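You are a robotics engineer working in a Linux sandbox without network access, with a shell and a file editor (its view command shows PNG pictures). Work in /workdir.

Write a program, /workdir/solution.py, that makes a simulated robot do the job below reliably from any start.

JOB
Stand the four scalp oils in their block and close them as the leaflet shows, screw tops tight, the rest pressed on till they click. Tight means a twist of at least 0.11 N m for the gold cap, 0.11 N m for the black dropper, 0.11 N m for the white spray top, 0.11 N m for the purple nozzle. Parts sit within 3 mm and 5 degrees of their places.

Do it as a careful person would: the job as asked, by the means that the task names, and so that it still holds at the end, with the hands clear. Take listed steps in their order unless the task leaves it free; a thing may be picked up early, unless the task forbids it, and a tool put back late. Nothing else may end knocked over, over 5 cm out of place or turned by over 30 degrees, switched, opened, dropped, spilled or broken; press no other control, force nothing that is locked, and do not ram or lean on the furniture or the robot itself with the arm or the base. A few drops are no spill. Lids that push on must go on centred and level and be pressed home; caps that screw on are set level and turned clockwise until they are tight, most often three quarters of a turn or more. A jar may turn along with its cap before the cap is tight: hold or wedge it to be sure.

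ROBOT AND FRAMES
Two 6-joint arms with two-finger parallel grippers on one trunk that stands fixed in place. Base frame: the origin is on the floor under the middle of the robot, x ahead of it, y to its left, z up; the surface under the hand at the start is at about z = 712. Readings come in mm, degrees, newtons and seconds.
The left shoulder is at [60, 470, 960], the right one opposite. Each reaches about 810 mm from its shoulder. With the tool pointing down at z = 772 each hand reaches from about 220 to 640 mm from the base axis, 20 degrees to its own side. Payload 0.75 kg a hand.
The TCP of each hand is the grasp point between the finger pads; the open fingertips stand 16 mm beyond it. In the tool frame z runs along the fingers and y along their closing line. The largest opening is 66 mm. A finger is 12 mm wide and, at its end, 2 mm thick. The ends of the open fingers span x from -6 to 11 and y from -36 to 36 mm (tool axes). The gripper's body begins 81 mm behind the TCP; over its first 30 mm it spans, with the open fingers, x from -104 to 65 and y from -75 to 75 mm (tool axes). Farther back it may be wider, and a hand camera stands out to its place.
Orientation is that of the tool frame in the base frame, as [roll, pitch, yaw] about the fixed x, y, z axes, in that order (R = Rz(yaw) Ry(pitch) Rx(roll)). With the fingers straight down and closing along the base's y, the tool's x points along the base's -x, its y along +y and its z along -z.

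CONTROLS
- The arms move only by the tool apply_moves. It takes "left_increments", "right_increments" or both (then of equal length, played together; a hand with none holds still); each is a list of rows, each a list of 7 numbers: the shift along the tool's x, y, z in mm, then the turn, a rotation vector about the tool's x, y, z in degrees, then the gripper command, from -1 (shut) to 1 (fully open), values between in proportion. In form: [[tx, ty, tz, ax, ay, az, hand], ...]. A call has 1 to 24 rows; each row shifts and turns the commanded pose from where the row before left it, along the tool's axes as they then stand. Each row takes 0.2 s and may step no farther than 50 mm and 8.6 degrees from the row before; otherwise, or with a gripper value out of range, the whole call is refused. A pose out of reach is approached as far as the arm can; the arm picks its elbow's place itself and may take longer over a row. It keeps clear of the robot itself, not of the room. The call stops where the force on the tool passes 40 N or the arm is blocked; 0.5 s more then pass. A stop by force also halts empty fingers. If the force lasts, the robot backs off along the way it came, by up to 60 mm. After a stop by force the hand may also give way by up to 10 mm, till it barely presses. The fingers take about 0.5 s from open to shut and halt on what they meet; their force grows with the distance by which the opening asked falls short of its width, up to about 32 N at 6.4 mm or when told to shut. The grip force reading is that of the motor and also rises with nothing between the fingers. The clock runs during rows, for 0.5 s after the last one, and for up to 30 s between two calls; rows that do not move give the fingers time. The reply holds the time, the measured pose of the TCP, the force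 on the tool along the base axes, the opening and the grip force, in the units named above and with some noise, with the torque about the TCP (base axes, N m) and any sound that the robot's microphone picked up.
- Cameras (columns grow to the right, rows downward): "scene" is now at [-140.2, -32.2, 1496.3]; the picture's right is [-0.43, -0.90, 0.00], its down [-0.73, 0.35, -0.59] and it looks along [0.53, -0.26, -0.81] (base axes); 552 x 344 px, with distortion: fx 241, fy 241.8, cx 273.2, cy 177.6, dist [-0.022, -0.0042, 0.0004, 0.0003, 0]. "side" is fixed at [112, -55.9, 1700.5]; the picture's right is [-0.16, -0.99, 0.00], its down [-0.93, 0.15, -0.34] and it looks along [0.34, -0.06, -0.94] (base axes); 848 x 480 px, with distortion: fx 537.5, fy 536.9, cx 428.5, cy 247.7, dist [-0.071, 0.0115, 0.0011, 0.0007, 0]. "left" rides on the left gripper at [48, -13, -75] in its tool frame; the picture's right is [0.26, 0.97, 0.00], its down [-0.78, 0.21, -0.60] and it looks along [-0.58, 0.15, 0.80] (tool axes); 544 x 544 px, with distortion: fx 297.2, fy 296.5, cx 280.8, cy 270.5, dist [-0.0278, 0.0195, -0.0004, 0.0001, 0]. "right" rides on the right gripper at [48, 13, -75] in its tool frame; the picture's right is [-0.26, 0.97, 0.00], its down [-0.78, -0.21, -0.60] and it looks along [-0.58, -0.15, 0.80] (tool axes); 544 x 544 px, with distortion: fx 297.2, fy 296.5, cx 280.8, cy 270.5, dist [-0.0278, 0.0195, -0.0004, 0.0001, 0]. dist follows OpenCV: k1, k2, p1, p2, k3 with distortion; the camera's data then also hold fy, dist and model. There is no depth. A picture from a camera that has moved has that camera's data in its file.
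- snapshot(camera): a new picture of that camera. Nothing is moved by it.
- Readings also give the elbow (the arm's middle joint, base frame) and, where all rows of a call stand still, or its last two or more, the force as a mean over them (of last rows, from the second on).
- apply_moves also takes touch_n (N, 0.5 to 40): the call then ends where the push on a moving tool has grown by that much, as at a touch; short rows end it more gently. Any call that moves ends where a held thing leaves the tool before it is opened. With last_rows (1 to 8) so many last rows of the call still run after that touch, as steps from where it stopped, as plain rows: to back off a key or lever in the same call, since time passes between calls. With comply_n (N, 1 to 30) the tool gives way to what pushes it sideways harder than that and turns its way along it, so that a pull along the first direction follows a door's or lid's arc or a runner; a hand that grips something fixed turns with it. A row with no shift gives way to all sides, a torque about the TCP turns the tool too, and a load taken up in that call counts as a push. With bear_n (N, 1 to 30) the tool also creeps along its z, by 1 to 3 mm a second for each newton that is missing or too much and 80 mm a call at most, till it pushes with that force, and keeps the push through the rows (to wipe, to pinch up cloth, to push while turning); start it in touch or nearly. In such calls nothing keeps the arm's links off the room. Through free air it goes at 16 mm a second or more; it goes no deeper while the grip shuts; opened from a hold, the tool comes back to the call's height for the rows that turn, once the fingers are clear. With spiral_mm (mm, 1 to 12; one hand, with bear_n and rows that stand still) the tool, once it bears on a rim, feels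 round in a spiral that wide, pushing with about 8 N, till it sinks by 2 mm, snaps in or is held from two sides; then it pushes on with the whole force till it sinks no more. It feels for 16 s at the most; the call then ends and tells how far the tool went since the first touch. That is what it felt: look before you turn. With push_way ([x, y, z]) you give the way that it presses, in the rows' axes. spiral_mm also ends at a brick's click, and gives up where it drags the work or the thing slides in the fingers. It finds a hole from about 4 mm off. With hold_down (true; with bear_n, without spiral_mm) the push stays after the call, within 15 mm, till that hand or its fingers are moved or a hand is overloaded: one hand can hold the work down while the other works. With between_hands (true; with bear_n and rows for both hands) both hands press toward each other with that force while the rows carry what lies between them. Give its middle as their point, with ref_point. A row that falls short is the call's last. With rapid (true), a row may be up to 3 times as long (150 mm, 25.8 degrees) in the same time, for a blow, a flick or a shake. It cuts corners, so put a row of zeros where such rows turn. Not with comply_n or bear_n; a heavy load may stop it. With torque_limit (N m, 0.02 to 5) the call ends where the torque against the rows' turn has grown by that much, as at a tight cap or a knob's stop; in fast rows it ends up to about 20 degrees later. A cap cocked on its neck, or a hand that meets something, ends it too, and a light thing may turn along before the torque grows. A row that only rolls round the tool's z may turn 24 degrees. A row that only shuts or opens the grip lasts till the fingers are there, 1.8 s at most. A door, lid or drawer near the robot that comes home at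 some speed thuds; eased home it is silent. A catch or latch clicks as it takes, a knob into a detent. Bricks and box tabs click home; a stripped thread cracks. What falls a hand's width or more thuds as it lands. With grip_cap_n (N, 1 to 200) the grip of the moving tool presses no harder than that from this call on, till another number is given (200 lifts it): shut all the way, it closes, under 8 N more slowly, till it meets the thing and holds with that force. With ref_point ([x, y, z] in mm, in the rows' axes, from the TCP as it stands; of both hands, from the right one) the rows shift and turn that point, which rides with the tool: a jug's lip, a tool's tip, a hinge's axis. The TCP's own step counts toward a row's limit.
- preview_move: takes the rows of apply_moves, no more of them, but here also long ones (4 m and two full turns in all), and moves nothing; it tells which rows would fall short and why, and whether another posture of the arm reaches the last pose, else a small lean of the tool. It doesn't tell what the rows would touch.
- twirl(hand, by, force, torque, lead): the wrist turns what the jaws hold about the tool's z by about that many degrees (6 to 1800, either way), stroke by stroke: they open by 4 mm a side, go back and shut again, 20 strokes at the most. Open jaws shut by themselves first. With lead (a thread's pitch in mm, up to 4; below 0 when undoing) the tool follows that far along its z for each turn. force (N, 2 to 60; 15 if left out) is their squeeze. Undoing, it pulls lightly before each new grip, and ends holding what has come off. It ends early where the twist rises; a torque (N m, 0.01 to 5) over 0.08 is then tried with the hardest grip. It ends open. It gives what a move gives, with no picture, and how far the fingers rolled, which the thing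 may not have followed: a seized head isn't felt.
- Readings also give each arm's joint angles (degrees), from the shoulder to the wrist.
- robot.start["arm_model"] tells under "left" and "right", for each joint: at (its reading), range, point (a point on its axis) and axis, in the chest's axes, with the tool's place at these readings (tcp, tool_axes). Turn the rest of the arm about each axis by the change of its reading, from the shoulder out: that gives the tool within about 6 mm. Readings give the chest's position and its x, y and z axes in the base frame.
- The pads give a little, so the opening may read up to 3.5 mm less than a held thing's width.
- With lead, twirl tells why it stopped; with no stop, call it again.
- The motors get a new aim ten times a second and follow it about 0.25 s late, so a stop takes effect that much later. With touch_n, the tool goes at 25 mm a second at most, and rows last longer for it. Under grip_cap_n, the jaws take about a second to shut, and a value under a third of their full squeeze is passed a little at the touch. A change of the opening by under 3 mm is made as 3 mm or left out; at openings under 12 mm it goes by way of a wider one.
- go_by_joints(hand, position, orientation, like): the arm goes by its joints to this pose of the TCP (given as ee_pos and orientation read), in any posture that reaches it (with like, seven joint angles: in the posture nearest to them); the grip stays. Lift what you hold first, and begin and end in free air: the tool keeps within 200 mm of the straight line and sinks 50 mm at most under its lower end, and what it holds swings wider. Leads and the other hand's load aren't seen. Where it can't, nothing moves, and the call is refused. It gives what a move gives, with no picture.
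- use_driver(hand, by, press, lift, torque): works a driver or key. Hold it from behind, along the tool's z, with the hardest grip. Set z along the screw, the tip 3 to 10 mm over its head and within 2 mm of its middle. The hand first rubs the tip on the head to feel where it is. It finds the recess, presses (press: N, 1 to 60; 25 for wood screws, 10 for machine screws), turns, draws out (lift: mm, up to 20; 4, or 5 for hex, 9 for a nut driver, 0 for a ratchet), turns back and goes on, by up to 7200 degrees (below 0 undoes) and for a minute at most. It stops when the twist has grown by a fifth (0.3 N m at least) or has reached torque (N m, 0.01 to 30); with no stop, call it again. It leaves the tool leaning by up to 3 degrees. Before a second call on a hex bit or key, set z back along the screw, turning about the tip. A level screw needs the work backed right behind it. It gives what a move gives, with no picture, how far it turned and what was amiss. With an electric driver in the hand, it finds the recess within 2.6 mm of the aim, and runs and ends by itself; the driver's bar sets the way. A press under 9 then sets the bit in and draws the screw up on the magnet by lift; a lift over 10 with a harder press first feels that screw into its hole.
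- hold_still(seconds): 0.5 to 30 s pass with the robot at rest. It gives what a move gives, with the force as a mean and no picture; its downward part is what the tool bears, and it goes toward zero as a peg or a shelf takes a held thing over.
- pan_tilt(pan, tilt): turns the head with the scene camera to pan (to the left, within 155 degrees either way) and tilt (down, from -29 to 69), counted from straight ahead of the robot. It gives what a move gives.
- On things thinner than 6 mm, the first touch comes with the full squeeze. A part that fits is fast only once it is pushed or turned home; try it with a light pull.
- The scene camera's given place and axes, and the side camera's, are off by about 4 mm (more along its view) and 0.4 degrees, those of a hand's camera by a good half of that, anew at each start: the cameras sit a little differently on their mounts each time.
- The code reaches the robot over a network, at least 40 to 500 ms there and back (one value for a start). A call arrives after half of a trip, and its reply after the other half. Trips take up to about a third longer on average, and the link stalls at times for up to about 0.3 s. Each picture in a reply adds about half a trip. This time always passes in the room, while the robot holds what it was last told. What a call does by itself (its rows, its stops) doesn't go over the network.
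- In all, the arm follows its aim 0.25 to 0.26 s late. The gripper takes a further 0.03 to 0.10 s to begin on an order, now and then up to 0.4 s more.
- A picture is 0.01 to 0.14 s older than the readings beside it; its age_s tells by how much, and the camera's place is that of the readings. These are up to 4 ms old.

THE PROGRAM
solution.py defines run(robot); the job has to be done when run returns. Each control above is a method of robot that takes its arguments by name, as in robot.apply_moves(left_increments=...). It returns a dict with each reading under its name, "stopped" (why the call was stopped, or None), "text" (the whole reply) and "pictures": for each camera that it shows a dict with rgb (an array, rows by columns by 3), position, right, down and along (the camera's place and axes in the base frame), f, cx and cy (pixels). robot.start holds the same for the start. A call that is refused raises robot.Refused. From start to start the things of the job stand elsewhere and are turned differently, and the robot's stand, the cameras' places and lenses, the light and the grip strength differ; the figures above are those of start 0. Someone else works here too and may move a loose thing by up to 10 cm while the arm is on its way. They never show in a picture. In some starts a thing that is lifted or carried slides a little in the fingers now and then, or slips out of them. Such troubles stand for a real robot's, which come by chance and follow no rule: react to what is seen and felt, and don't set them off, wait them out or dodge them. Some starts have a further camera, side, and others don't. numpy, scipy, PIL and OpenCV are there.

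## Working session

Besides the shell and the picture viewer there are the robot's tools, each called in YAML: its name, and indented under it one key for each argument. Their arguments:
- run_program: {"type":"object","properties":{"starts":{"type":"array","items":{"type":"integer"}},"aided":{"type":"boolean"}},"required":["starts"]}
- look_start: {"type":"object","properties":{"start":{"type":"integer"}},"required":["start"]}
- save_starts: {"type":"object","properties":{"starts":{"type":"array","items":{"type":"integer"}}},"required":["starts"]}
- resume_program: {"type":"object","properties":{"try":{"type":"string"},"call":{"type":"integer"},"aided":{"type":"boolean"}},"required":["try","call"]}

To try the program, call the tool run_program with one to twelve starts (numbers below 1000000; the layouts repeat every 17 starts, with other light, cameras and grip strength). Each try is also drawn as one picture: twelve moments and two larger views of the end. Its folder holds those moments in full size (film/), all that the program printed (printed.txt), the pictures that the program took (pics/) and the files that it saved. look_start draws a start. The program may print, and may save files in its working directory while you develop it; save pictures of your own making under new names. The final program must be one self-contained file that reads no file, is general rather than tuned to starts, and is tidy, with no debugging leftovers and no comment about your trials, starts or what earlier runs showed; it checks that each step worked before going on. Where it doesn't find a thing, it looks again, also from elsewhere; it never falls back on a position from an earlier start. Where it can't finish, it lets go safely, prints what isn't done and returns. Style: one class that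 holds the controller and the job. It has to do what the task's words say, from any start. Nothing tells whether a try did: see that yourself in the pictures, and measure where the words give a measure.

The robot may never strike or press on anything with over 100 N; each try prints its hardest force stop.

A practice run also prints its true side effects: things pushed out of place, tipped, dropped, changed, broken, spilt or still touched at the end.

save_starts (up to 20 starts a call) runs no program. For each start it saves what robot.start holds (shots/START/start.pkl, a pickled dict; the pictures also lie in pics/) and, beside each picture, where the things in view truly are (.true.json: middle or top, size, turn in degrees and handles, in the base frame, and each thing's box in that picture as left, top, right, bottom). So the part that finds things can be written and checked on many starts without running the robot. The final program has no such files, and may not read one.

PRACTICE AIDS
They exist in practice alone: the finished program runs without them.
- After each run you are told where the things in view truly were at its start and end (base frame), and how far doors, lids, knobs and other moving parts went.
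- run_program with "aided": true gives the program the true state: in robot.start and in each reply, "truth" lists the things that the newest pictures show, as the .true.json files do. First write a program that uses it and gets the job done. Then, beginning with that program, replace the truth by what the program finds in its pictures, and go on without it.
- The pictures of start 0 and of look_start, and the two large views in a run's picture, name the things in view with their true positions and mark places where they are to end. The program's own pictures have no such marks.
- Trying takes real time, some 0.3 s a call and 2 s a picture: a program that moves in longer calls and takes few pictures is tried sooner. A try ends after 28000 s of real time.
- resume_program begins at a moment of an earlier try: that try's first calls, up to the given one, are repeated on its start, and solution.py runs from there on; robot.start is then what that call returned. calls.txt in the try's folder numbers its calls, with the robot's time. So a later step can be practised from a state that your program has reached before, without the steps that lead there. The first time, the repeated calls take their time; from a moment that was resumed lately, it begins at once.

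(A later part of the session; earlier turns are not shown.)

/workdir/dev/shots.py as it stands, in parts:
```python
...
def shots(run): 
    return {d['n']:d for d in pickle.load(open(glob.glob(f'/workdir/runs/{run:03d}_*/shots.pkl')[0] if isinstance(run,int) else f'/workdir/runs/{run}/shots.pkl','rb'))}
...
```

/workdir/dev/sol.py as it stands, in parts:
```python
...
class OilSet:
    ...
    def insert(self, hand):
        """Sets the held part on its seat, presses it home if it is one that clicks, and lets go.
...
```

run_program:
  starts: [66,67,68,69,70,71,72,73]
  aided: true

```text
start 66: the program ran to its end; ended at 1309 s after 915 calls; force stops 0; side effects: none; picture: runs/034_start66/film.png
truly, at the start (base frame, mm): brown square bottle middle [568.0, 176.0, 752.0], turned -40.0 degrees; blue square bottle middle [412.0, 53.0, 752.0], turned -168.0 degrees; green square bottle middle [315.0, 16.0, 760.0], turned 178.0 degrees; pink square bottle middle [366.0, 119.0, 762.0], turned -53.0 degrees; roller ball plug middle [508.0, -261.0, 795.0], turned -4.0 degrees; gold cap middle [656.0, -322.0, 724.0], turned -91.0 degrees; black dropper middle [504.0, -316.0, 787.0], turned -4.0 degrees; white spray top middle [500.0, -370.0, 776.0], turned -4.0 degrees; clear spray cover middle [625.0, -162.0, 724.0], turned 52.0 degrees; purple nozzle middle [292.0, -119.0, 723.0], turned -163.0 degrees; red tip cap middle [646.0, -388.0, 719.0], turned 67.0 degrees; dropper stand middle [504.0, -316.0, 752.0], turned -94.0 degrees; brass leg middle [346.0, -550.0, 765.0], turned 0.0 degrees; brass leg middle [346.0, -600.0, 765.0], turned 0.0 degrees; marble bottle block middle [496.0, -60.0, 729.0], turned -90.0 degrees; brass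 leg middle [346.0, -650.0, 765.0], turned 0.0 degrees
truly, at the end (base frame, mm): brown square bottle middle [496.0, 36.0, 760.0], turned -93.0 degrees; blue square bottle middle [496.0, -26.0, 760.0], turned 178.0 degrees; green square bottle middle [496.0, -90.0, 768.0], turned 178.0 degrees; pink square bottle middle [496.0, -156.0, 770.0], turned -92.0 degrees; roller ball plug middle [496.0, 36.0, 803.0], turned 73.0 degrees; gold cap middle [496.0, 36.0, 803.0], turned -70.0 degrees; black dropper middle [496.0, -26.0, 782.0], turned -8.0 degrees; white spray top middle [496.0, -90.0, 787.0], turned 113.0 degrees; clear spray cover middle [496.0, -90.0, 832.0], turned 58.0 degrees; purple nozzle middle [496.0, -156.0, 831.0], turned -25.0 degrees; red tip cap middle [496.0, -156.0, 850.0], turned 79.0 degrees; brass leg middle [346.0, -550.0, 765.0], turned 0.0 degrees; brass leg middle [346.0, -600.0, 765.0], turned 0.0 degrees; brass leg middle [346.0, -650.0, 765.0], turned 0.0 degrees; leg block middle [346.0, -625.0, 722.0], turned -90.0 degrees; brass leg middle [346.0, -700.0, 765.0], turned 0.0 degrees
All four oils stand closed in their block.
calls 915 pics 205 sim 1309.4 real 865 cpu 90

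start 67: the program ran to its end; ended at 1427 s after 896 calls; force stops 0; side effects: none; picture: runs/034_start67/film.png
truly, at the start (base frame, mm): brown square bottle middle [506.0, 159.0, 752.0], turned -62.0 degrees; blue square bottle middle [521.0, 261.0, 752.0], turned -105.0 degrees; green square bottle middle [595.0, 65.0, 760.0], turned 117.0 degrees; pink square bottle middle [399.0, 86.0, 762.0], turned 144.0 degrees; roller ball plug middle [482.0, -230.0, 795.0], turned 10.0 degrees; gold cap middle [398.0, 4.0, 724.0], turned -78.0 degrees; black dropper middle [491.0, -285.0, 787.0], turned 10.0 degrees; white spray top middle [501.0, -339.0, 776.0], turned 10.0 degrees; clear spray cover middle [357.0, -167.0, 724.0], turned 123.0 degrees; purple nozzle middle [342.0, -64.0, 723.0], turned -30.0 degrees; red tip cap middle [620.0, -310.0, 719.0], turned 24.0 degrees; dropper stand middle [491.0, -285.0, 752.0], turned -80.0 degrees; brass leg middle [346.0, -500.0, 765.0], turned 0.0 degrees; brass leg middle [346.0, -550.0, 765.0], turned 0.0 degrees; brass leg middle [346.0, -600.0, 765.0], turned 0.0 degrees; leg block middle [346.0, -575.0, 722.0], turned -90.0 degrees
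truly, at the end (base frame, mm): brown square bottle middle [496.0, 86.0, 760.0], turned -93.0 degrees; blue square bottle middle [496.0, 24.0, 760.0], turned -92.0 degrees; green square bottle middle [496.0, -41.0, 768.0], turned 90.0 degrees; pink square bottle middle [496.0, -106.0, 770.0], turned 179.0 degrees; roller ball plug middle [496.0, 86.0, 803.0], turned 65.0 degrees; gold cap middle [496.0, 86.0, 803.0], turned 174.0 degrees; black dropper middle [496.0, 24.0, 782.0], turned -37.0 degrees; white spray top middle [496.0, -41.0, 787.0], turned 154.0 degrees; clear spray cover middle [496.0, -41.0, 832.0], turned -109.0 degrees; purple nozzle middle [496.0, -106.0, 831.0], turned -24.0 degrees; red tip cap middle [496.0, -106.0, 850.0], turned 63.0 degrees; brass leg middle [346.0, -500.0, 765.0], turned 0.0 degrees; brass leg middle [346.0, -550.0, 765.0], turned 0.0 degrees; brass leg middle [346.0, -600.0, 765.0], turned 0.0 degrees; brass leg middle [346.0, -650.0, 765.0], turned 0.0 degrees; leg block middle [346.0, -575.0, 722.0], turned -90.0 degrees
All four oils stand closed in their block.
calls 896 pics 203 sim 1426.6 real 925 cpu 90

start 68: the program ran to its end; ended at 1026 s after 725 calls; force stops 0; side effects: none; picture: runs/034_start68/film.png
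truly, at the start (base frame, mm): brown square bottle middle [453.0, -65.0, 752.0], turned 140.0 degrees; blue square bottle middle [659.0, 83.0, 752.0], turned -73.0 degrees; green square bottle middle [455.0, 94.0, 760.0], turned 139.0 degrees; pink square bottle middle [654.0, -18.0, 762.0], turned -118.0 degrees; roller ball plug middle [556.0, -213.0, 795.0], turned 1.0 degrees; gold cap middle [357.0, -182.0, 724.0], turned -89.0 degrees; black dropper middle [557.0, -268.0, 787.0], turned 1.0 degrees; white spray top middle [558.0, -323.0, 776.0], turned 1.0 degrees; clear spray cover middle [388.0, 4.0, 724.0], turned -151.0 degrees; purple nozzle middle [617.0, -442.0, 723.0], turned 8.0 degrees; red tip cap middle [459.0, -173.0, 719.0], turned 151.0 degrees; dropper stand middle [557.0, -268.0, 752.0], turned -89.0 degrees; brass leg middle [396.0, -500.0, 765.0], turned 0.0 degrees; marble bottle block middle [546.0, -10.0, 729.0], turned -90.0 degrees; brass leg middle [396.0, -550.0, 765.0], turned 0.0 degrees
truly, at the end (base frame, mm): brown square bottle middle [545.0, 86.0, 760.0], turned 90.0 degrees; blue square bottle middle [546.0, 25.0, 760.0], turned -90.0 degrees; green square bottle middle [546.0, -39.0, 768.0], turned 90.0 degrees; pink square bottle middle [547.0, -105.0, 770.0], turned -180.0 degrees; roller ball plug middle [358.0, -87.0, 723.0], turned -60.0 degrees; gold cap middle [357.0, -182.0, 724.0], turned -89.0 degrees; black dropper middle [557.0, -268.0, 787.0], turned 1.0 degrees; white spray top middle [558.0, -323.0, 776.0], turned 2.0 degrees; clear spray cover middle [388.0, 4.0, 724.0], turned -151.0 degrees; purple nozzle middle [617.0, -442.0, 723.0], turned 8.0 degrees; red tip cap middle [459.0, -173.0, 719.0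], turned 151.0 degrees; brass leg middle [396.0, -500.0, 765.0], turned 0.0 degrees; brass leg middle [396.0, -550.0, 765.0], turned 0.0 degrees; brass leg middle [396.0, -600.0, 765.0], turned 0.0 degrees; brass leg middle [396.0, -650.0, 765.0], turned 0.0 degrees; leg block middle [396.0, -575.0, 722.0], turned -90.0 degrees
441 s: the brown bottle did not go all the way down
688 s: the roller ball plug is not where it was
Stopped: not found: roller ball plug
Not done: roller ball plug, gold cap, black dropper, white spray top, clear spray cover, purple nozzle, red tip cap
calls 725 pics 238 sim 1026.4 real 689 cpu 107

start 69: the program ran to its end; ended at 1543 s after 909 calls; force stops 0; side effects: none; picture: runs/034_start69/film.png
truly, at the start (base frame, mm): brown square bottle middle [572.0, 323.0, 752.0], turned -37.0 degrees; blue square bottle middle [330.0, 140.0, 752.0], turned -135.0 degrees; green square bottle middle [414.0, 160.0, 760.0], turned -90.0 degrees; pink square bottle middle [590.0, 66.0, 762.0], turned 123.0 degrees; roller ball plug middle [549.0, -108.0, 795.0], turned -5.0 degrees; gold cap middle [511.0, 268.0, 724.0], turned -167.0 degrees; black dropper middle [544.0, -163.0, 787.0], turned -5.0 degrees; white spray top middle [539.0, -218.0, 776.0], turned -5.0 degrees; clear spray cover middle [342.0, -193.0, 724.0], turned 50.0 degrees; purple nozzle middle [405.0, 42.0, 723.0], turned -129.0 degrees; red tip cap middle [322.0, -2.0, 719.0], turned 30.0 degrees; marble bottle block middle [496.0, 90.0, 729.0], turned -90.0 degrees; dropper stand middle [544.0, -163.0, 752.0], turned -95.0 degrees; brass leg middle [346.0, -400.0, 765.0], turned 0.0 degrees; brass leg middle [346.0, -450.0, 765.0], turned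 0.0 degrees; leaflet middle [782.0, 119.0, 845.0], turned -99.0 degrees
truly, at the end (base frame, mm): brown square bottle middle [496.0, 186.0, 760.0], turned -92.0 degrees; blue square bottle middle [496.0, 124.0, 760.0], turned -92.0 degrees; green square bottle middle [496.0, 60.0, 768.0], turned -2.0 degrees; pink square bottle middle [496.0, -6.0, 770.0], turned 89.0 degrees; roller ball plug middle [496.0, 186.0, 803.0], turned 78.0 degrees; gold cap middle [496.0, 186.0, 803.0], turned -51.0 degrees; black dropper middle [496.0, 124.0, 782.0], turned -107.0 degrees; white spray top middle [496.0, 60.0, 787.0], turned -102.0 degrees; clear spray cover middle [496.0, 60.0, 832.0], turned 130.0 degrees; purple nozzle middle [496.0, -6.0, 831.0], turned -107.0 degrees; red tip cap middle [496.0, -6.0, 850.0], turned 91.0 degrees; brass leg middle [346.0, -500.0, 765.0], turned 0.0 degrees; brass leg middle [346.0, -450.0, 765.0], turned 0.0 degrees; brass leg middle [346.0, -550.0, 765.0], turned 0.0 degrees; brass leg middle [346.0, -400.0, 765.0], turned 0.0 degrees; leg block middle [346.0, -475.0, 722.0], turned -90.0 degrees
All four oils stand closed in their block.
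calls 909 pics 204 sim 1543.3 real 946 cpu 90

start 70: the program ran to its end; ended at 1251 s after 849 calls; force stops 0; side effects: none; picture: runs/034_start70/film.png
truly, at the start (base frame, mm): brown square bottle middle [293.0, 278.0, 752.0], turned -164.0 degrees; blue square bottle middle [466.0, 391.0, 752.0], turned 19.0 degrees; green square bottle middle [328.0, 177.0, 760.0], turned -72.0 degrees; pink square bottle middle [302.0, 425.0, 762.0], turned -97.0 degrees; roller ball plug middle [468.0, -46.0, 795.0], turned -5.0 degrees; gold cap middle [352.0, -111.0, 724.0], turned -134.0 degrees; black dropper middle [464.0, -101.0, 787.0], turned -5.0 degrees; white spray top middle [460.0, -156.0, 776.0], turned -5.0 degrees; clear spray cover middle [534.0, 161.0, 724.0], turned 120.0 degrees; purple nozzle middle [354.0, -240.0, 723.0], turned -60.0 degrees; red tip cap middle [536.0, -198.0, 719.0], turned 172.0 degrees; dropper stand middle [464.0, -101.0, 752.0], turned -95.0 degrees; marble bottle block middle [446.0, 140.0, 729.0], turned -90.0 degrees; brass leg middle [296.0, -350.0, 765.0], turned 0.0 degrees; brass leg middle [296.0, -400.0, 765.0], turned 0.0 degrees
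truly, at the end (base frame, mm): brown square bottle middle [446.0, 236.0, 760.0], turned 178.0 degrees; blue square bottle middle [446.0, 175.0, 760.0], turned 0.0 degrees; green square bottle middle [446.0, 110.0, 768.0], turned -92.0 degrees; pink square bottle middle [446.0, 44.0, 770.0], turned 179.0 degrees; roller ball plug middle [446.0, 236.0, 803.0], turned 58.0 degrees; gold cap middle [446.0, 236.0, 803.0], turned 131.0 degrees; black dropper middle [446.0, 175.0, 782.0], turned -115.0 degrees; white spray top middle [446.0, 110.0, 787.0], turned 96.0 degrees; clear spray cover middle [446.0, 110.0, 832.0], turned 107.0 degrees; purple nozzle middle [446.0, 44.0, 831.0], turned -81.0 degrees; red tip cap middle [446.0, 44.0, 850.0], turned 119.0 degrees; brass leg middle [296.0, -500.0, 765.0], turned 0.0 degrees; brass leg middle [296.0, -450.0, 765.0], turned 0.0 degrees; brass leg middle [296.0, -400.0, 765.0], turned 0.0 degrees; brass leg middle [296.0, -350.0, 765.0], turned 0.0 degrees; leg block middle [296.0, -425.0, 722.0], turned -90.0 degrees
987 s: something holds up the left arm
All four oils stand closed in their block.
calls 849 pics 201 sim 1250.9 real 823 cpu 87

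start 71: the program ran to its end; ended at 2791 s after 1507 calls; force stops 1, the hardest at 42 N; side effects: none; picture: runs/034_start71/film.png
truly, at the start (base frame, mm): brown square bottle middle [563.0, 222.0, 752.0], turned -43.0 degrees; blue square bottle middle [358.0, 483.0, 752.0], turned 70.0 degrees; green square bottle middle [311.0, 235.0, 760.0], turned -37.0 degrees; pink square bottle middle [335.0, 407.0, 762.0], turned 57.0 degrees; roller ball plug middle [529.0, -10.0, 795.0], turned 15.0 degrees; gold cap middle [446.0, -105.0, 724.0], turned -11.0 degrees; black dropper middle [543.0, -63.0, 787.0], turned 15.0 degrees; white spray top middle [557.0, -116.0, 776.0], turned 15.0 degrees; clear spray cover middle [356.0, -214.0, 724.0], turned -121.0 degrees; purple nozzle middle [546.0, 125.0, 723.0], turned 32.0 degrees; red tip cap middle [434.0, -40.0, 719.0], turned -10.0 degrees; marble bottle block middle [446.0, 190.0, 729.0], turned -90.0 degrees; brass leg middle [296.0, -300.0, 765.0], turned 0.0 degrees; dropper stand middle [543.0, -63.0, 752.0], turned -75.0 degrees; brass leg middle [296.0, -350.0, 765.0], turned 0.0 degrees; brass leg middle [296.0, -400.0, 765.0], turned 0.0 degrees
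truly, at the end (base frame, mm): brown square bottle middle [447.0, 348.0, 745.0], turned 0.0 degrees; blue square bottle middle [447.0, 224.0, 760.0], turned 90.0 degrees; green square bottle middle [446.0, 160.0, 768.0], turned 0.0 degrees; pink square bottle middle [445.0, 95.0, 770.0], turned 90.0 degrees; roller ball plug middle [447.0, 384.0, 722.0], turned -111.0 degrees; gold cap middle [446.0, -105.0, 724.0], turned -11.0 degrees; black dropper middle [543.0, -63.0, 787.0], turned 15.0 degrees; white spray top middle [557.0, -116.0, 776.0], turned 15.0 degrees; clear spray cover middle [356.0, -214.0, 724.0], turned -121.0 degrees; purple nozzle middle [546.0, 125.0, 723.0], turned 32.0 degrees; red tip cap middle [434.0, -40.0, 719.0], turned -10.0 degrees; brass leg middle [296.0, -450.0, 765.0], turned 0.0 degrees; brass leg middle [296.0, -401.0, 765.0], turned -5.0 degrees; brass leg middle [296.0, -350.0, 765.0], turned 0.0 degrees; copper spoon middle [296.0, -592.0, 720.0], turned 90.0 degrees; brass leg middle [296.0, -300.0, 765.0], turned 0.0 degrees
741 s: the roller ball plug is not on its place
855 s: no place to look from
1214 s: no place to look from
1568 s: no place to look from
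1928 s: no place to look from
2284 s: no place to look from
2656 s: no place to look from
2784 s: the right arm was stopped in row 19 (right hand): the force on the tool passed its limit at 42 N (the readings are from after the stop); the commanded pose is now the measured one
Stopped: a step failed too often
Not done: roller ball plug, gold cap, black dropper, white spray top, clear spray cover, purple nozzle, red tip cap
calls 1507 pics 656 sim 2790.9 real 1542 cpu 289

start 72: the program ran to its end; ended at 2896 s after 1815 calls; force stops 0; side effects: none; picture: runs/034_start72/film.png
truly, at the start (base frame, mm): brown square bottle middle [414.0, 138.0, 752.0], turned -163.0 degrees; blue square bottle middle [639.0, 422.0, 752.0], turned 145.0 degrees; green square bottle middle [339.0, 86.0, 760.0], turned -47.0 degrees; pink square bottle middle [300.0, 237.0, 762.0], turned 2.0 degrees; roller ball plug middle [545.0, -131.0, 795.0], turned 1.0 degrees; gold cap middle [426.0, 202.0, 724.0], turned -141.0 degrees; black dropper middle [546.0, -186.0, 787.0], turned 1.0 degrees; white spray top middle [546.0, -241.0, 776.0], turned 1.0 degrees; clear spray cover middle [405.0, 4.0, 724.0], turned 165.0 degrees; purple nozzle middle [393.0, -248.0, 723.0], turned 114.0 degrees; red tip cap middle [299.0, 10.0, 719.0], turned 80.0 degrees; marble bottle block middle [496.0, 90.0, 729.0], turned -90.0 degrees; copper spoon middle [346.0, -692.0, 720.0], turned 90.0 degrees; brass leg middle [346.0, -550.0, 765.0], turned 0.0 degrees; red candle cup middle [346.0, -835.0, 727.0], turned 0.0 degrees; brass leg middle [346.0, -500.0, 765.0], turned 0.0 degrees
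truly, at the end (base frame, mm): brown square bottle middle [496.0, 186.0, 760.0], turned -180.0 degrees; blue square bottle middle [497.0, 124.0, 760.0], turned 90.0 degrees; green square bottle middle [496.0, 59.0, 768.0], turned -90.0 degrees; pink square bottle middle [496.0, -6.0, 770.0], turned 90.0 degrees; roller ball plug middle [294.0, -75.0, 720.0], turned -51.0 degrees; gold cap middle [426.0, 202.0, 724.0], turned -141.0 degrees; black dropper middle [545.0, -186.0, 787.0], turned 1.0 degrees; white spray top middle [546.0, -241.0, 776.0], turned 1.0 degrees; clear spray cover middle [405.0, 4.0, 724.0], turned 165.0 degrees; purple nozzle middle [393.0, -248.0, 723.0], turned 114.0 degrees; red tip cap middle [299.0, 10.0, 719.0], turned 80.0 degrees; brass leg middle [346.0, -500.0, 765.0], turned 0.0 degrees; brass leg middle [346.0, -450.0, 765.0], turned 0.0 degrees; brass leg middle [346.0, -550.0, 765.0], turned 0.0 degrees; brass leg middle [346.0, -400.0, 765.0], turned 0.0 degrees; leg block middle [346.0, -475.0, 722.0], turned -90.0 degrees
577 s: the roller ball plug left the fingers
915 s: no place to look from
1252 s: no place to look from
1569 s: no place to look from
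1907 s: no place to look from
2254 s: no place to look from
2573 s: no place to look from
2887 s: no place to look from
Stopped: a step failed too often
Not done: roller ball plug, gold cap, black dropper, white spray top, clear spray cover, purple nozzle, red tip cap
calls 1815 pics 780 sim 2896.1 real 1656 cpu 338

start 73: the program ran to its end; ended at 1698 s after 900 calls; force stops 0; side effects: none; picture: runs/034_start73/film.png
truly, at the start (base frame, mm): brown square bottle middle [444.0, 304.0, 752.0], turned 31.0 degrees; blue square bottle middle [570.0, 216.0, 752.0], turned 146.0 degrees; green square bottle middle [618.0, 338.0, 760.0], turned -14.0 degrees; pink square bottle middle [317.0, 157.0, 762.0], turned -107.0 degrees; roller ball plug middle [409.0, -142.0, 795.0], turned 13.0 degrees; gold cap middle [590.0, 107.0, 724.0], turned -65.0 degrees; black dropper middle [422.0, -196.0, 787.0], turned 13.0 degrees; white spray top middle [435.0, -249.0, 776.0], turned 13.0 degrees; clear spray cover middle [313.0, 62.0, 724.0], turned 140.0 degrees; purple nozzle middle [290.0, -161.0, 723.0], turned -65.0 degrees; red tip cap middle [530.0, -261.0, 719.0], turned 71.0 degrees; marble bottle block middle [446.0, 90.0, 729.0], turned -90.0 degrees; dropper stand middle [422.0, -196.0, 752.0], turned -77.0 degrees; brass leg middle [296.0, -400.0, 765.0], turned 0.0 degrees; brass leg middle [296.0, -450.0, 765.0], turned 0.0 degrees
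truly, at the end (base frame, mm): brown square bottle middle [446.0, 186.0, 760.0], turned -3.0 degrees; blue square bottle middle [446.0, 124.0, 760.0], turned 88.0 degrees; green square bottle middle [446.0, 60.0, 768.0], turned -91.0 degrees; pink square bottle middle [446.0, -6.0, 770.0], turned 179.0 degrees; roller ball plug middle [446.0, 186.0, 803.0], turned 94.0 degrees; gold cap middle [446.0, 186.0, 803.0], turned 127.0 degrees; black dropper middle [446.0, 124.0, 782.0], turned -117.0 degrees; white spray top middle [446.0, 60.0, 787.0], turned 179.0 degrees; clear spray cover middle [446.0, 60.0, 832.0], turned -131.0 degrees; purple nozzle middle [446.0, -6.0, 831.0], turned -47.0 degrees; red tip cap middle [446.0, -6.0, 850.0], turned 85.0 degrees; brass leg middle [296.0, -500.0, 765.0], turned 0.0 degrees; brass leg middle [296.0, -450.0, 765.0], turned 0.0 degrees; brass leg middle [296.0, -550.0, 765.0], turned 0.0 degrees; brass leg middle [296.0, -400.0, 765.0], turned 0.0 degrees; leg block middle [296.0, -475.0, 722.0], turned -90.0 degrees
All four oils stand closed in their block.
calls 900 pics 203 sim 1698.0 real 962 cpu 93
```

```bash
cd /workdir; for s in 68 72; do echo "### $s"; grep -an "state plug" runs/034_start$s/log.txt; awk '/state plug/{f=1} f' runs/034_start$s/log.txt | head -42 | cut -c1-200; done
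```

```text
### 68
225:479/655 == state plug
479/655 == state plug
479/655 plan plug right lean 10 w 16 standing [358. -86. 720.] cost 8.6 0.2s
480/657     off right 0.7 [ 1.1 -1.7 -4.1] [ 25.  42.  62.   6.  70. -39.]
481/657   refit s1.28 v0.89 [0.2 0.2 0.2] err [ 0.1 -0.3  0.8] tilt 0/0 
483/659   refit s1.28 v0.88 [-0.3 -0.5  0.1] err [-0.2 -0.8  1. ] tilt 0/0 
485/661   refit s1.23 v0.85 [ 0.  -0.3  0.2] err [-0.1 -0.9  0.9] tilt 0/0 
492/668 picked gap 14.8 23.4
494/671   load s0.89 [0.1 0.5 0.1]  err [0.2 0.2 0.2] tilt 0/0 
498/675     sink False 1.5:[0.  0.1 0.7] -1.0:[0.8 0.9 0.1] -3.5:[ 2.   2.  -0.1]
502/680 plan plug left lean 25 w 16 set [545.  94. 801.] cost 4.5 0.0s
503/683     off right 0.7 [ 4.  -3.  -1.3] [ -5. -22. 120.  -0.  84.  -5.]
504/688     off left 0.7 [-5.3 -3.7 -1.3] [-64.  49.  67.   3.  37.   1.]
505/688   refit s0.32 v1.00 [-1.1  1.5  0.1] err [-3.1 -1.5  0.1] tilt 0/0 
505/688 FAILED Failed('the roller ball plug is not where it was') ['mount', 'mount', 'transfer', 'pick', 'pick', 'refit', 'refit']
505/688 MAKE SAFE NoneType: None
507/691 == state survey
520/708     off left 0.7 [-3.4 -2.5  2.3] [-44.  26.  68.   4.  68. -34.]
526/716     off left 0.7 [ 2.   2.  -2.3] [ -45.   30.   79.   -8.   56. -137.]
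533/726     off right 0.7 [-1.4  3.4 -1.5] [39. 23. 73. -3. 71. 38.]
562/756 clutter 11236 bare 320 RSS 461
562/756   sight plug 9 lyi [ 490. -579.] 0.34 2.9 | lyi [ 488. -521.] 0.26 2.0 | sta [ 729. -173.] 0.25 2.0
567/769   sight plug 2 lyi [ 443. -517.] 0.12 2.0 | lyi [ 443. -531.] 0.10 2.0 | lyi [ 444. -539.] 0.10 2.0
572/782   sight plug 2 lyi [ 487. -521.] 0.12 2.0 | lyi [ 443. -535.] 0.11 2.0 | lyi [ 442. -515.] 0.11 2.0
578/798   sight plug 2 lyi [ 773. -144.] 0.22 2.0 | lyi [ 771. -182.] 0.20 2.0 | lyi [ 780. -227.] 0.19 2.0
578/798 located plug None False
578/798 == state survey
579/803     off right 0.7 [-2.9  2.6  0.9] [  70.   49.   54.  -63.   54. -127.]
602/844     off right 0.7 [-2.1  0.  -3. ] [  50.   32.   76.  -10.   62. -145.]
637/880 clutter 8679 bare 329 RSS 574
637/880   sight plug 9 lyi [ 440. -559.] 0.28 2.6 | lyi [ 440. -533.] 0.26 2.0 | lyi [ 438. -482.] 0.25 2.5
642/891   sight plug 2 sta [ 783. -250.] 0.34 1.0 | lyi [ 440. -500.] 0.27 2.0 | lyi [ 440. -542.] 0.23 2.0
644/898     off right 0.7 [-4.4  1.4 -0.7] [  26.   27.  117.  -56.   61. -134.]
647/905     off right 0.7 [ 1.9 -1.4  2.8] [-34.  48.  73.  24. 100. -60.]
648/905   sight plug 2 lyi [ 776. -265.] 0.28 1.0 | lyi [ 764. -261.] 0.22 1.0 | lyi [ 439. -531.] 0.18 2.0
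649/908     off right 0.7 [0.9 4.2 0.9] [-27.  47.  75.  24.  99. -61.]
652/914   sight plug 2 lyi [ 487. -538.] 0.27 1.5 | sta [ 793. -261.] 0.16 1.0 | sta [ 441. -498.] 0.13 2.0
652/914 located plug None False
652/914 == state survey
653/917     off right 0.7 [-0.1 -4.  -0.8] [ -5. -22. 120.  -0.  84.  -5.]
654/919     off left 0.7 [-3.5 -1.2  1.8] [-38.  12.  91.  13.  64. -12.]
666/933     off left 0.7 [-1.2 -2.2  2.8] [-48.  35.  67.   7.  46. -96.]
678/946     off left 0.7 [-3.   0.6  2. ] [ -58.   48.   42.    9.   43. -126.]
### 72
148:344/552 == state plug
344/552 == state plug
344/552 plan plug right lean 15 w 16 standing [314. -68. 720.] cost 8.4 0.3s
347/563     off right 0.7 [-3.6  1.  -0.6] [ 33.  44.  59.   4.  65. -18.]
348/563   refit s1.18 v0.87 [-0.4  0.1  0.2] err [-0.7 -0.2 -0.2] tilt 0/0 
350/565   refit s1.15 v0.85 [-0.4 -0.3  0.1] err [-1.1 -0.4 -0.1] tilt 0/0 
352/566   refit s1.20 v0.84 [-0.5 -0.2 -0.1] err [-1.3 -0.4 -0.4] tilt 0/0 
359/574 picked gap 14.8 21.8
360/574   ! apply_moves ['heard: thud'] stopped in row 12 (right hand): the held thing left the tool; the commanded pose is now th
360/577 FAILED Failed('the roller ball plug left the fingers') ['mount', 'mount', 'transfer', 'put_down', 'put_down', 'bring', 'travel', 'move', 'play', 'play', 'lose']
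360/577 MAKE SAFE NoneType: None
363/581 == state survey
389/618     off left 0.7 [-3.6 -0.1 -0.6] [ -54.   28.   70.    5.   53. -105.]
402/635     off right 0.7 [-3.7  0.4  2. ] [ 37.   5. 100. -11.  67.  13.]
419/652 clutter 11025 bare 361 RSS 467
419/652   sight plug 9 sta [646. 112.] 0.35 2.0 | lyi [647. 114.] 0.32 2.0 | lyi [650. 146.] 0.23 2.0
421/661     off left 0.7 [-3.1 -0.1 -3.9] [-28.  44.  69.  -4.  37. 123.]
425/670   sight plug 2 lyi [634. 155.] 0.23 2.0 | lyi [660.  42.] 0.20 2.0 | lyi [638. 185.] 0.19 2.0
431/688   sight plug 2 lyi [662.  44.] 0.22 2.0 | rac [ 546. -126.] 0.37 0.7 | sta [660.   5.] 0.20 1.9
437/705   sight plug 2 lyi [641. 174.] 0.22 2.0 | lyi [638. 143.] 0.21 2.0 | lyi [656. 144.] 0.19 2.0
437/705 located plug None False
437/705 == state survey
475/759     off right 0.7 [-3.2  0.5  1.8] [ 33. -14. 135. -55.  46. -64.]
492/776 clutter 10041 bare 365 RSS 546
492/776   sight plug 9 lyi [646. 127.] 0.36 2.0 | lyi [666. -18.] 0.23 3.0 | sta [670. -18.] 0.23 2.8
494/787     off left 0.7 [-1.8 -2.6 -1.6] [-36.  45.  69.  23.  45.  67.]
498/796   sight plug 2 lyi [657.  43.] 0.20 2.0 | lyi [636. 111.] 0.17 2.0 | sta [642. 143.] 0.17 2.0
503/813     off right 0.7 [-1.4 -1.6 -6. ] [  33.   64.   30.    2.   59. -128.]
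504/813   sight plug 2 lyi [676.  18.] 0.29 2.0 | lyi [670.  57.] 0.26 2.0 | sta [670.  57.] 0.23 2.0
507/818     off right 0.7 [1.6 1.2 5.2] [  46.   59.   47.  -40.   48. -122.]
508/818   sight plug 2 sta [664.  63.] 0.40 1.9 | sta [669. -17.] 0.38 2.0 | lyi [666.  65.] 0.36 1.9
508/818 located plug None False
508/818 == state survey
566/899 clutter 11555 bare 359 RSS 580
566/899   sight plug 9 lyi [669.  -0.] 0.35 3.0 | lyi [707.  64.] 0.29 2.6 | sta [673.   2.] 0.26 3.0
571/915   sight plug 2 lyi [715.  53.] 0.25 2.0 | sta [703.   1.] 0.24 2.0 | lyi [723.   6.] 0.22 2.0
571/915 MAKE SAFE NoneType: None
573/918 == state survey
574/922     off left 0.7 [ 3.4  2.2 -1.9] [-11.   2. 115.  -1.  49.  -5.]
628/989 clutter 11253 bare 364
628/989   sight plug 9 sta [655. 149.] 0.37 2.0 | sta [645. 112.] 0.36 2.0 | sta [607. 334.] 0.35 2.3
630/998     off left 0.7 [-3.2 -1.1 -1.3] [-34.  46.  63.  22.  48.  99.]
634/1007   sight plug 2 sta [656. 150.] 0.30 2.0 | lyi [759. 163.] 0.27 2.0 | lyi [637. 160.] 0.27 2.0
```

```bash
cd /workdir; s=71; awk '/state plug/{f=1} f' runs/034_start$s/log.txt | head -70 | cut -c1-200; grep -a -A3 "force on" runs/034_start71/log.txt | cut -c1-250
```

```text
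326/665 == state plug
326/665 plan plug left lean 35 w 16 set [448. 285. 801.] cost 5.0 0.0s
327/669     off left 0.7 [ 2.4  2.4 -1.3] [-47.  46.  62.   4.  38.  -2.]
328/669   refit s1.07 v0.81 [ 0.3 -0.1  0.1] err [-0.4 -0.3  0.6] tilt 0/0 
330/671   refit s1.01 v0.77 [0.  0.3 0. ] err [-0.3 -0.1  0.7] tilt 0/0 
332/674   refit s0.91 v0.72 [ 0.2 -0.  -0.3] err [-0.1 -0.2  0.4] tilt 0/0 
338/683 picked gap 14.8 20.2
340/687   load s1.06 [-0.3 -0.2 -0.2]  err [0.5 0.4 0. ] tilt 0/0 
342/689   load s1.06 [-0.3 -0.2 -0.1]  err [ 0.4  0.  -0.1] tilt 0/0 
344/692   load s1.06 [-0.3 -0.3 -0.1]  err [0.3 0.4 0.3] tilt 0/0 
345/692   load s1.09 [-0.3 -0.2 -0.1]  err [0.4 0.3 0.2] tilt 0/0 
345/692   seat plug [ 0.8 -0.2  0.2]
349/697   load s1.09 [-0.3 -0.3 -0.1]  err [ 0.3  0.  -0.3] tilt 0/0 
349/697   seat plug [ 0.7 -0.3  0.2]
352/702     sink True 4.4:[ 0.2 -0.2  3.9] 2.1:[ 0.1 -0.3  1.5]
354/704     sink True 0.5:[ 0.5 -0.   0.1] -2.0:[ 1.1 -0.1  0. ]
355/704   load s0.75 [-0.2 -0.3 -0.2]  err [-0.3 -0.2  0.5] tilt 1/0 
356/706     push 20 [-0.3 -0.1 -2.3] [-0.1, -0.4, 12.1]
357/708     push 27 [-0.3  0.1 -0.8] [0.1, -1.7, 19.6]
358/709     push 32 [-0.1  0.2 -0.1] [-0.7, 0.5, 24.2]
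359/711     push 37 [-0.  -0.1 -0.2] [1.9, -0.6, 31.1]
360/712     push 42 [-0.1  0.2  0. ] [-1.7, 1.6, 35.2]
360/712 press False [-0.7  0.3 -3.3] [-1.7, 1.6, 35.2]
364/719 inserted plug
364/719 push_home
366/721   seat plug [ 1.8 -0.   0.2]
366/721 seated plug 1.0 err [-0.3  0.1 -0.7] tilt 0/0 
371/730     push 20 [-0.1 -0.  -0.3] [1.0, 0.3, 16.4]
372/730   ! apply_moves ['heard: snap'] 
372/732     push 27 [-0.5  0.  -0.9] [-1.4, 0.9, 24.1]
372/732 press True [-0.6 -0.  -1.1] [-1.4, 0.9, 24.1]
377/741   seat plug [ 0.3  0.4 -0.1]
377/741 FAILED Failed('the roller ball plug is not on its place') ['mount', 'mount', 'inspect', 'inspect', 'seated_height', 'seated_height']
377/741 MAKE SAFE NoneType: None
379/746 == state survey
434/835 clutter 8326 bare 309 RSS 471
434/835   sight plug 9 sta [656. -91.] 0.34 1.9 | lyi [665. -31.] 0.33 1.7 | lyi [663. -64.] 0.31 1.7
439/855   sight plug 2 lyi [633. -60.] 0.15 2.0 | lyi [639. -42.] 0.15 2.0 | lyi [ 635. -105.] 0.14 2.0
439/855 MAKE SAFE NoneType: None
441/860 == state survey
473/912     off left 0.7 [ 3.2  2.4 -0.3] [-51.  47.  55. -27.  73. -98.]
497/948 clutter 11250 bare 329
497/948   sight plug 9 lyi [ 265. -290.] 0.25 2.0 | lyi [ 261. -329.] 0.23 2.0 | sta [ 261. -327.] 0.23 2.0
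501/960   sight plug 2 lyi [ 404. -376.] 0.34 2.0 | lyi [ 264. -290.] 0.17 2.0 | lyi [ 264. -296.] 0.15 2.0
505/973   sight plug 2 lyi [ 265. -299.] 0.22 2.0 | lyi [ 265. -330.] 0.21 2.0 | lyi [ 265. -318.] 0.21 2.0
509/985   sight plug 2 lyi [ 265. -318.] 0.25 2.0 | lyi [ 265. -298.] 0.23 2.0 | lyi [ 265. -333.] 0.22 2.0
509/985 located plug None False
509/985 == state survey
566/1079 clutter 9816 bare 280 RSS 586
566/1079   sight plug 9 lyi [ 267. -271.] 0.24 3.0 | sta [ 262. -285.] 0.18 3.0 | sta [ 262. -315.] 0.18 3.0
571/1095   sight plug 2 lyi [ 265. -280.] 0.20 2.0 | lyi [ 264. -289.] 0.18 2.0 | lyi [ 266. -275.] 0.18 2.0
576/1108   sight plug 2 lyi [ 265. -308.] 0.26 2.0 | lyi [ 265. -302.] 0.24 2.0 | lyi [ 264. -276.] 0.17 2.0
581/1121   sight plug 2 lyi [ 263. -322.] 0.24 2.0 | lyi [ 263. -292.] 0.21 2.0 | lyi [ 263. -292.] 0.21 2.0
581/1121 located plug None False
581/1121 == state survey
637/1214 clutter 8296 bare 308
637/1214   sight plug 9 lyi [663. -75.] 0.28 2.0 | lyi [663. -32.] 0.28 1.7 | lyi [632. -38.] 0.26 1.3
637/1214 MAKE SAFE NoneType: None
639/1220 == state survey
665/1262     off left 0.7 [-3.3 -2.4 -0. ] [ -58.   34.   69.    8.   48. -101.]
695/1308 clutter 11051 bare 321
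695/1308   sight plug 9 lyi [ 261. -291.] 0.24 2.0 | lyi [ 261. -329.] 0.20 2.0 | lyi [ 445. -318.] 0.20 3.0
699/1319   sight plug 2 lyi [ 264. -316.] 0.23 2.0 | lyi [ 405. -381.] 0.22 2.0 | lyi [ 264. -306.] 0.21 2.0
703/1331   sight plug 2 lyi [ 264. -302.] 0.21 2.0 | lyi [ 264. -321.] 0.20 2.0 | sta [ 265. -324.] 0.19 2.0
708/1346   sight plug 2 lyi [ 645. -146.] 0.22 1.0 | lyi [ 442. -317.] 0.14 2.0 | lyi [ 349. -290.] 0.11 1.8
708/1346 located plug None False
708/1346 == state survey
765/1439 clutter 10093 bare 274 RSS 627
765/1439   sight plug 9 lyi [ 263. -318.] 0.22 3.0 | lyi [ 266. -274.] 0.20 3.0 | sta [ 263. -290.] 0.17 3.0
769/1450   sight plug 2 lyi [ 406. -373.] 0.35 1.9 | sta [ 406. -375.] 0.19 2.0 | lyi [ 265. -280.] 0.19 2.0
1503/2778   ! apply_moves  stopped in row 19 (right hand): the force on the tool passed its limit at 42 N (the readin
1503/2784 MAKE SAFE NoneType: None
```

```bash
cd /workdir; cat dev/shots.py; cat tmp/crop.py; cat tmp/seat_eval.py | head -40; python3 dev/shots.py 034_start71 366 375 377 383
```

```text
from watch import *
import off
def shots(run): 
    return {d['n']:d for d in pickle.load(open(glob.glob(f'/workdir/runs/{run:03d}_*/shots.pkl')[0] if isinstance(run,int) else f'/workdir/runs/{run}/shots.pkl','rb'))}
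def pic(d):
    raw={**d['raw'],'rgb':cv2.imdecode(d['raw']['rgb'],1)}; p=make_picture(raw,d['reply'],d['hand'],d['error'])
    if d['table'] is not None: p.shares=colour_shares(p,d['table'])
    return p
def world(d):
    s=OilSet(Record(start=off.st)); s.block=d['block']; s.arms[d['hand']].error=d['error']
    for k,(pose,state) in d['parts'].items():
        p=s.stand if k=='stand' else s.parts[k]; p.pose,p.state=pose,state
    return s
def over(p,part,pose,obs=(),im=None):
    im=cv2.resize(p.rgb,None,fx=2,fy=2,interpolation=cv2.INTER_CUBIC) if im is None else im
    e=outline(p,part,pose,list(obs)); px=e.pixels.copy()
    if len(px):
        match_outline(p,likeness(p,part),e,2)
        for a,w in zip(px,e.weights): cv2.circle(im,tuple(int(v) for v in (a*2+.5)*4),6,(0,255,255) if w>.5 else (255,0,0),-1,cv2.LINE_AA,2)
    return im
def show(run,ns,cols=3,size=540,zoom=None):
    S=shots(run); ims=[]
    for n in ns:
        d=S[n]; p=pic(d); s=world(d); im=cv2.resize(p.rgb,None,fx=2,fy=2,interpolation=cv2.INTER_CUBIC)
        if d['load']:
            part=s.parts[d['load'][0]]; f=fit_part([p],part,p.tool@d['load'][1],SPREAD['held'],[],p.tool@PADS,(6,4,2),.5); im=over(p,part,f.pose,im=im)
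        for k,q in s.parts.items():
            if q.pose is not None and q.state!='held' and (inverse(p.camera)@q.pose)[2,3]>30: im=over(p,q,q.pose,s.obstacles(q)[1:],im)
        if d['block'] is not None:
            for a in project(p,apply(d['block'],BLOCK_EDGES.points)): cv2.circle(im,tuple(int(v) for v in np.clip(a*2+.5,-99,9999)*4),5,(255,0,255),-1,cv2.LINE_AA,2)
        if zoom: im=im[zoom[1]*2:zoom[3]*2,zoom[0]*2:zoom[2]*2]
        ims.append(im)
    viz.sheet(ims,'/workdir/tmp/a.png',cols,['%d %s'%(n,S[n]['stage']) for n in ns],size=size)
if __name__=='__main__':
    a=sys.argv[1:]; show(int(a[0]) if a[0].isdigit() else a[0],list(map(int,a[1:])),cols=3 if len(a)<8 else 4,size=540 if len(a)<8 else 400)
import sys; sys.path.insert(0,'/workdir/dev')
from shots import *
run,key=sys.argv[1:3]; S=shots(run); ims=[]; lab=[]
for n in map(int,sys.argv[3:]):
    n=min(S,key=lambda m:abs(m-n)); d=S[n]; p=pic(d); s=world(d); part=s.parts[key]
    t=d['seen'].get(KEY[key]); 
    W=d['block']@inverse(shift(*d['seen']['marble bottle block']['centre'][:2],746)) if 'marble bottle block' in d['seen'] else np.eye(4)
    c=apply(W,np.array([t['centre']])) if t else middle_of(part)[None]
    u,v=project(p,c)[0]; r=int(300*26/norm(c[0]-p.camera[:3,3]))
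    im=cv2.getRectSubPix(p.rgb,(2*r,2*r),(float(u),float(v))); ims.append(cv2.resize(im,(400,400),interpolation=cv2.INTER_CUBIC)); lab.append('%d %s'%(n,d['stage']))
viz.sheet(ims,'/workdir/tmp/a.png',4,lab,size=380)
import sys; sys.path.insert(0,'/workdir/dev')
from shots import *
def P(d):
    p=pic(d); s=world(d); part=s.parts[d['load'][0]]
    mask = np.ones(p.clear.shape, np.uint8)
    for solid in part.pieces: fill_hull(mask, project(p, apply(p.tool @ d['load'][1], solid.points)), 0)
    p.clear = p.clear * cv2.erode(mask, np.ones((11, 11))); return p
def cases(key):
    for f in sorted(glob.glob(f'/workdir/tmp/seats/{key}_*')):
        run,key,g,tr=pickle.load(open(f,'rb')); s=world(g[-1]); part=s.parts[key]; b=part
        while b.seat.on: b=s.parts[b.seat.on]
        t=tr[KEY[s_key(s,b)]]; true=np.array(t['centre'])-tr['marble bottle block']['centre']-[0,b.seat.aside,0]; true[2]=0
        if t['tilt']>3 or norm(true)>3: continue
        yield f.split('_',1)[1][:-4],s,part,b,[P(d) for d in g],true,t
def s_key(s,p): return [k for k,q in s.parts.items() if q is p][0]
if __name__=='__main__':
  for key in sys.argv[1:]:
    E=[]
    for name,s,part,b,pics,true,t in cases(key):
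        guess=s.measure_seat(b,pics); obs=s.obstacles(b,part)
        f=fit_part(pics,b,guess,SPREAD['set'],obs,reaches=(7,4,2))
        e=(f.pose-guess)[:3,3]-true; E.append(np.r_[-true,e]); print(name,true.round(1),'tilt',t['tilt'],'err',e.round(1),'%.2f %.1f'%(f.support,f.sight))
    E=np.array(E); print(key,'mean',E.mean(0).round(2),'rms',np.sqrt((E**2).mean(0)).round(2))
```

View /workdir/tmp/a.png

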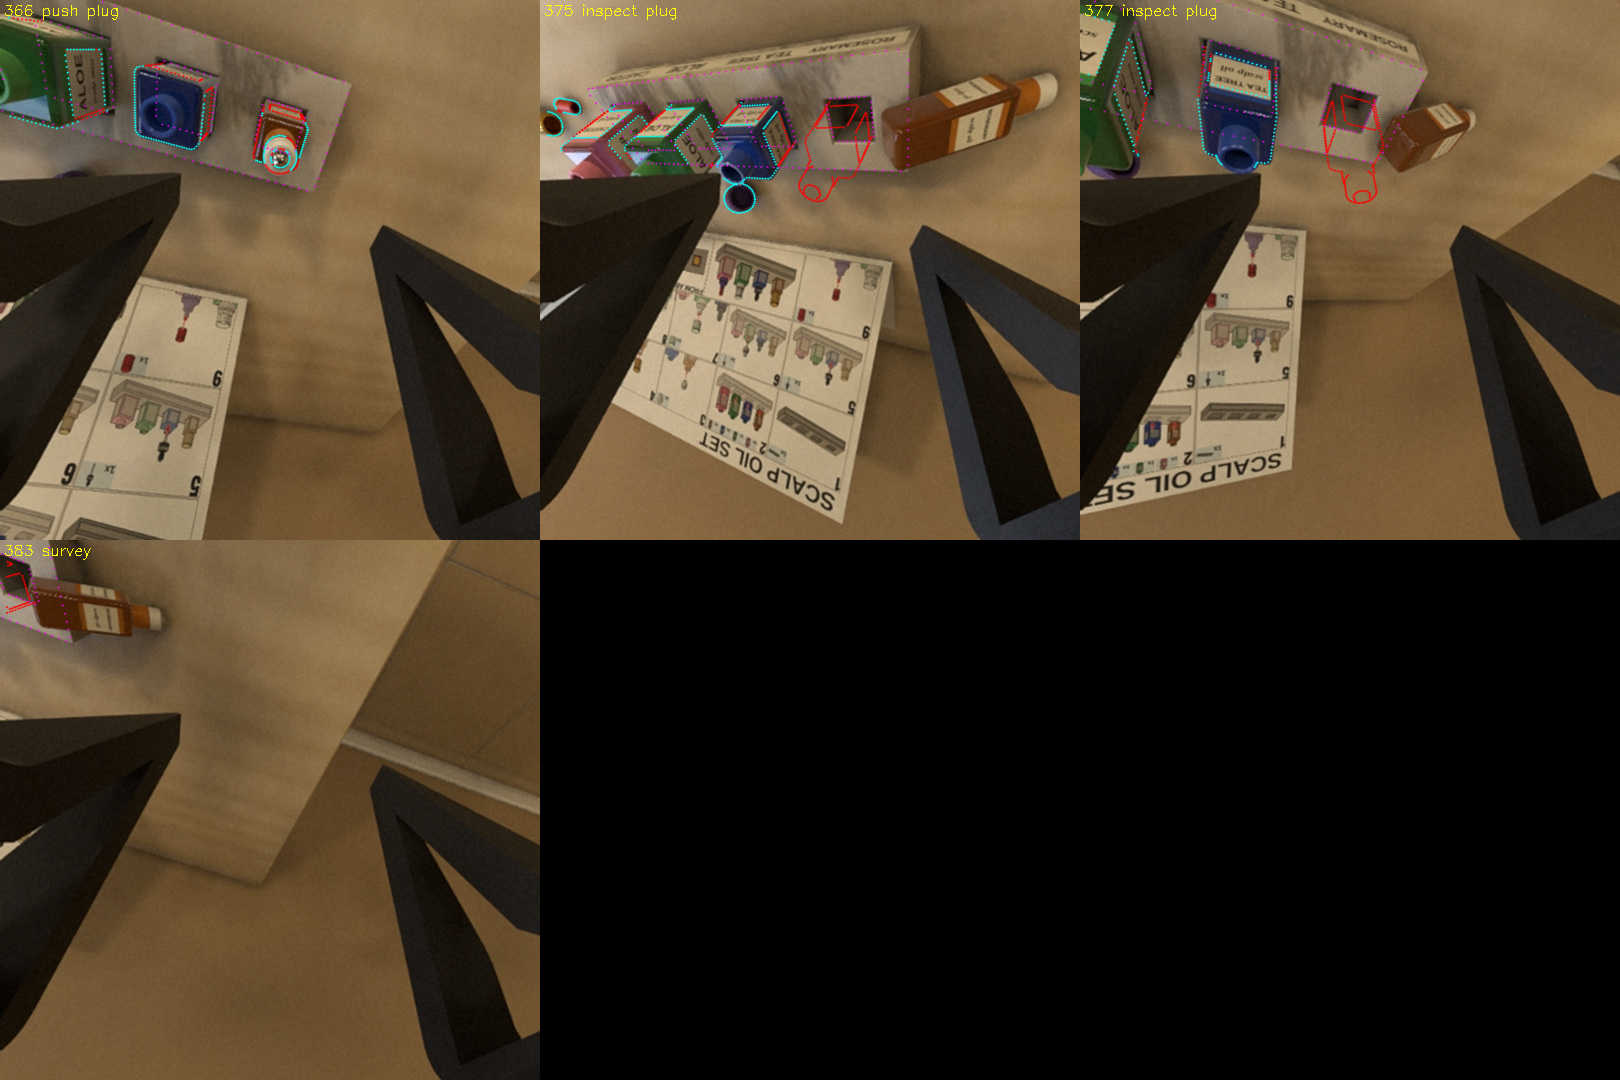

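```bash
cd /workdir; sed -n '366,378p' runs/034_start71/calls.txt | cut -c1-300; ls runs/034_start71/film; python3 - <<'EOF'
import sys; sys.path.insert(0,'/workdir/dev')
from shots import *
S=shots('034_start71')
for n in (355,366,375,377):
    d=S[n]; print(n,d['reply'][d['hand']+'_finger_gap'],{k:(v['centre'],v['tilt']) for k,v in d['seen'].items() if k.startswith(('brown','roller'))})
EOF
grep -a -B1 -A8 "push_home" runs/0[23]*/log.txt | grep -a "press \|push_home\|FAILED\|seated" | cut -c1-150
```

```text
366 721.7 s snapshot
367 724.4 s apply_moves
368 725.9 s apply_moves
369 727.0 s apply_moves
370 729.0 s apply_moves
371 730.5 s apply_moves
372 732.0 s apply_moves
373 734.4 s apply_moves
374 736.9 s apply_moves
375 737.3 s snapshot
376 741.1 s apply_moves
377 741.5 s snapshot
378 743.3 s apply_moves
00_0s.png
01_74s.png
02_132s.png
03_273s.png
04_428s.png
05_656s.png
06_900s.png
07_1115s.png
08_1374s.png
09_1880s.png
10_2315s.png
11_2791s.png
355 14.8 {'brown square bottle': ([447.0, 285.0, 760.0], 0), 'roller ball plug': ([448.0, 286.0, 804.0], 0)}
366 65.9 {'brown square bottle': ([446.0, 286.0, 760.0], 0), 'roller ball plug': ([447.0, 286.0, 805.0], 0)}
375 65.9 {'brown square bottle': ([447.0, 348.0, 745.0], 123), 'roller ball plug': ([447.0, 384.0, 722.0], 123)}
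377 65.9 {'brown square bottle': ([447.0, 348.0, 745.0], 123), 'roller ball plug': ([447.0, 384.0, 722.0], 123)}
runs/031_start49/log.txt:387/616 push_home
runs/031_start49/log.txt-391/627 seated plug 2.0 err [-0.2 -0.2 -0.1] tilt 0/0 
runs/031_start49/log.txt-398/636 press True [-1.5  1.2 -2. ] [4.6, -4.4, 23.2]
runs/031_start50/log.txt:459/728 push_home
runs/031_start50/log.txt-462/736 seated plug 2.2 err [1.1 0.1 0.3] tilt 0/0 
runs/031_start50/log.txt-469/745 press True [-0.4  1.2 -2.1] [-2.3, 0.9, 13.9]
runs/031_start56/log.txt:372/695 push_home
runs/031_start56/log.txt-374/698 seated plug 0.9 err [-0.3 -0.2 -0.9] tilt 1/0 
runs/031_start56/log.txt-384/712 press True [-0.1  0.3 -1.2] [-0.4, 1.5, 21.6]
runs/031_start56/log.txt-389/722 seated plug 0.1 err [-0.5  0.6  0.2] tilt 1/0 
runs/031_start59/log.txt:374/594 push_home
runs/031_start59/log.txt-376/597 seated plug 3.9 err [-0.6  0.5  2.1] tilt 0/0 
runs/031_start59/log.txt-381/605 press True [-0.5  0.5 -2. ] [0.7, 0.0, 22.2]
runs/031_start59/log.txt-386/615 seated plug 0.5 err [-0.2  0.3  0.4] tilt 1/0 
runs/031_start59/log.txt:1008/1482 push_home
runs/031_start59/log.txt:1012/1493 FAILED Failed('the red tip cap is not on its place') ['mount', 'mount', 'push_home', 'push_home', 'seated_height', 
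runs/034_start71/log.txt:364/719 push_home
runs/034_start71/log.txt-366/721 seated plug 1.0 err [-0.3  0.1 -0.7] tilt 0/0 
runs/034_start71/log.txt-372/732 press True [-0.6 -0.  -1.1] [-1.4, 0.9, 24.1]
runs/034_start71/log.txt-377/741 FAILED Failed('the roller ball plug is not on its place') ['mount', 'mount', 'inspect', 'inspect', 'seated_height', '
```

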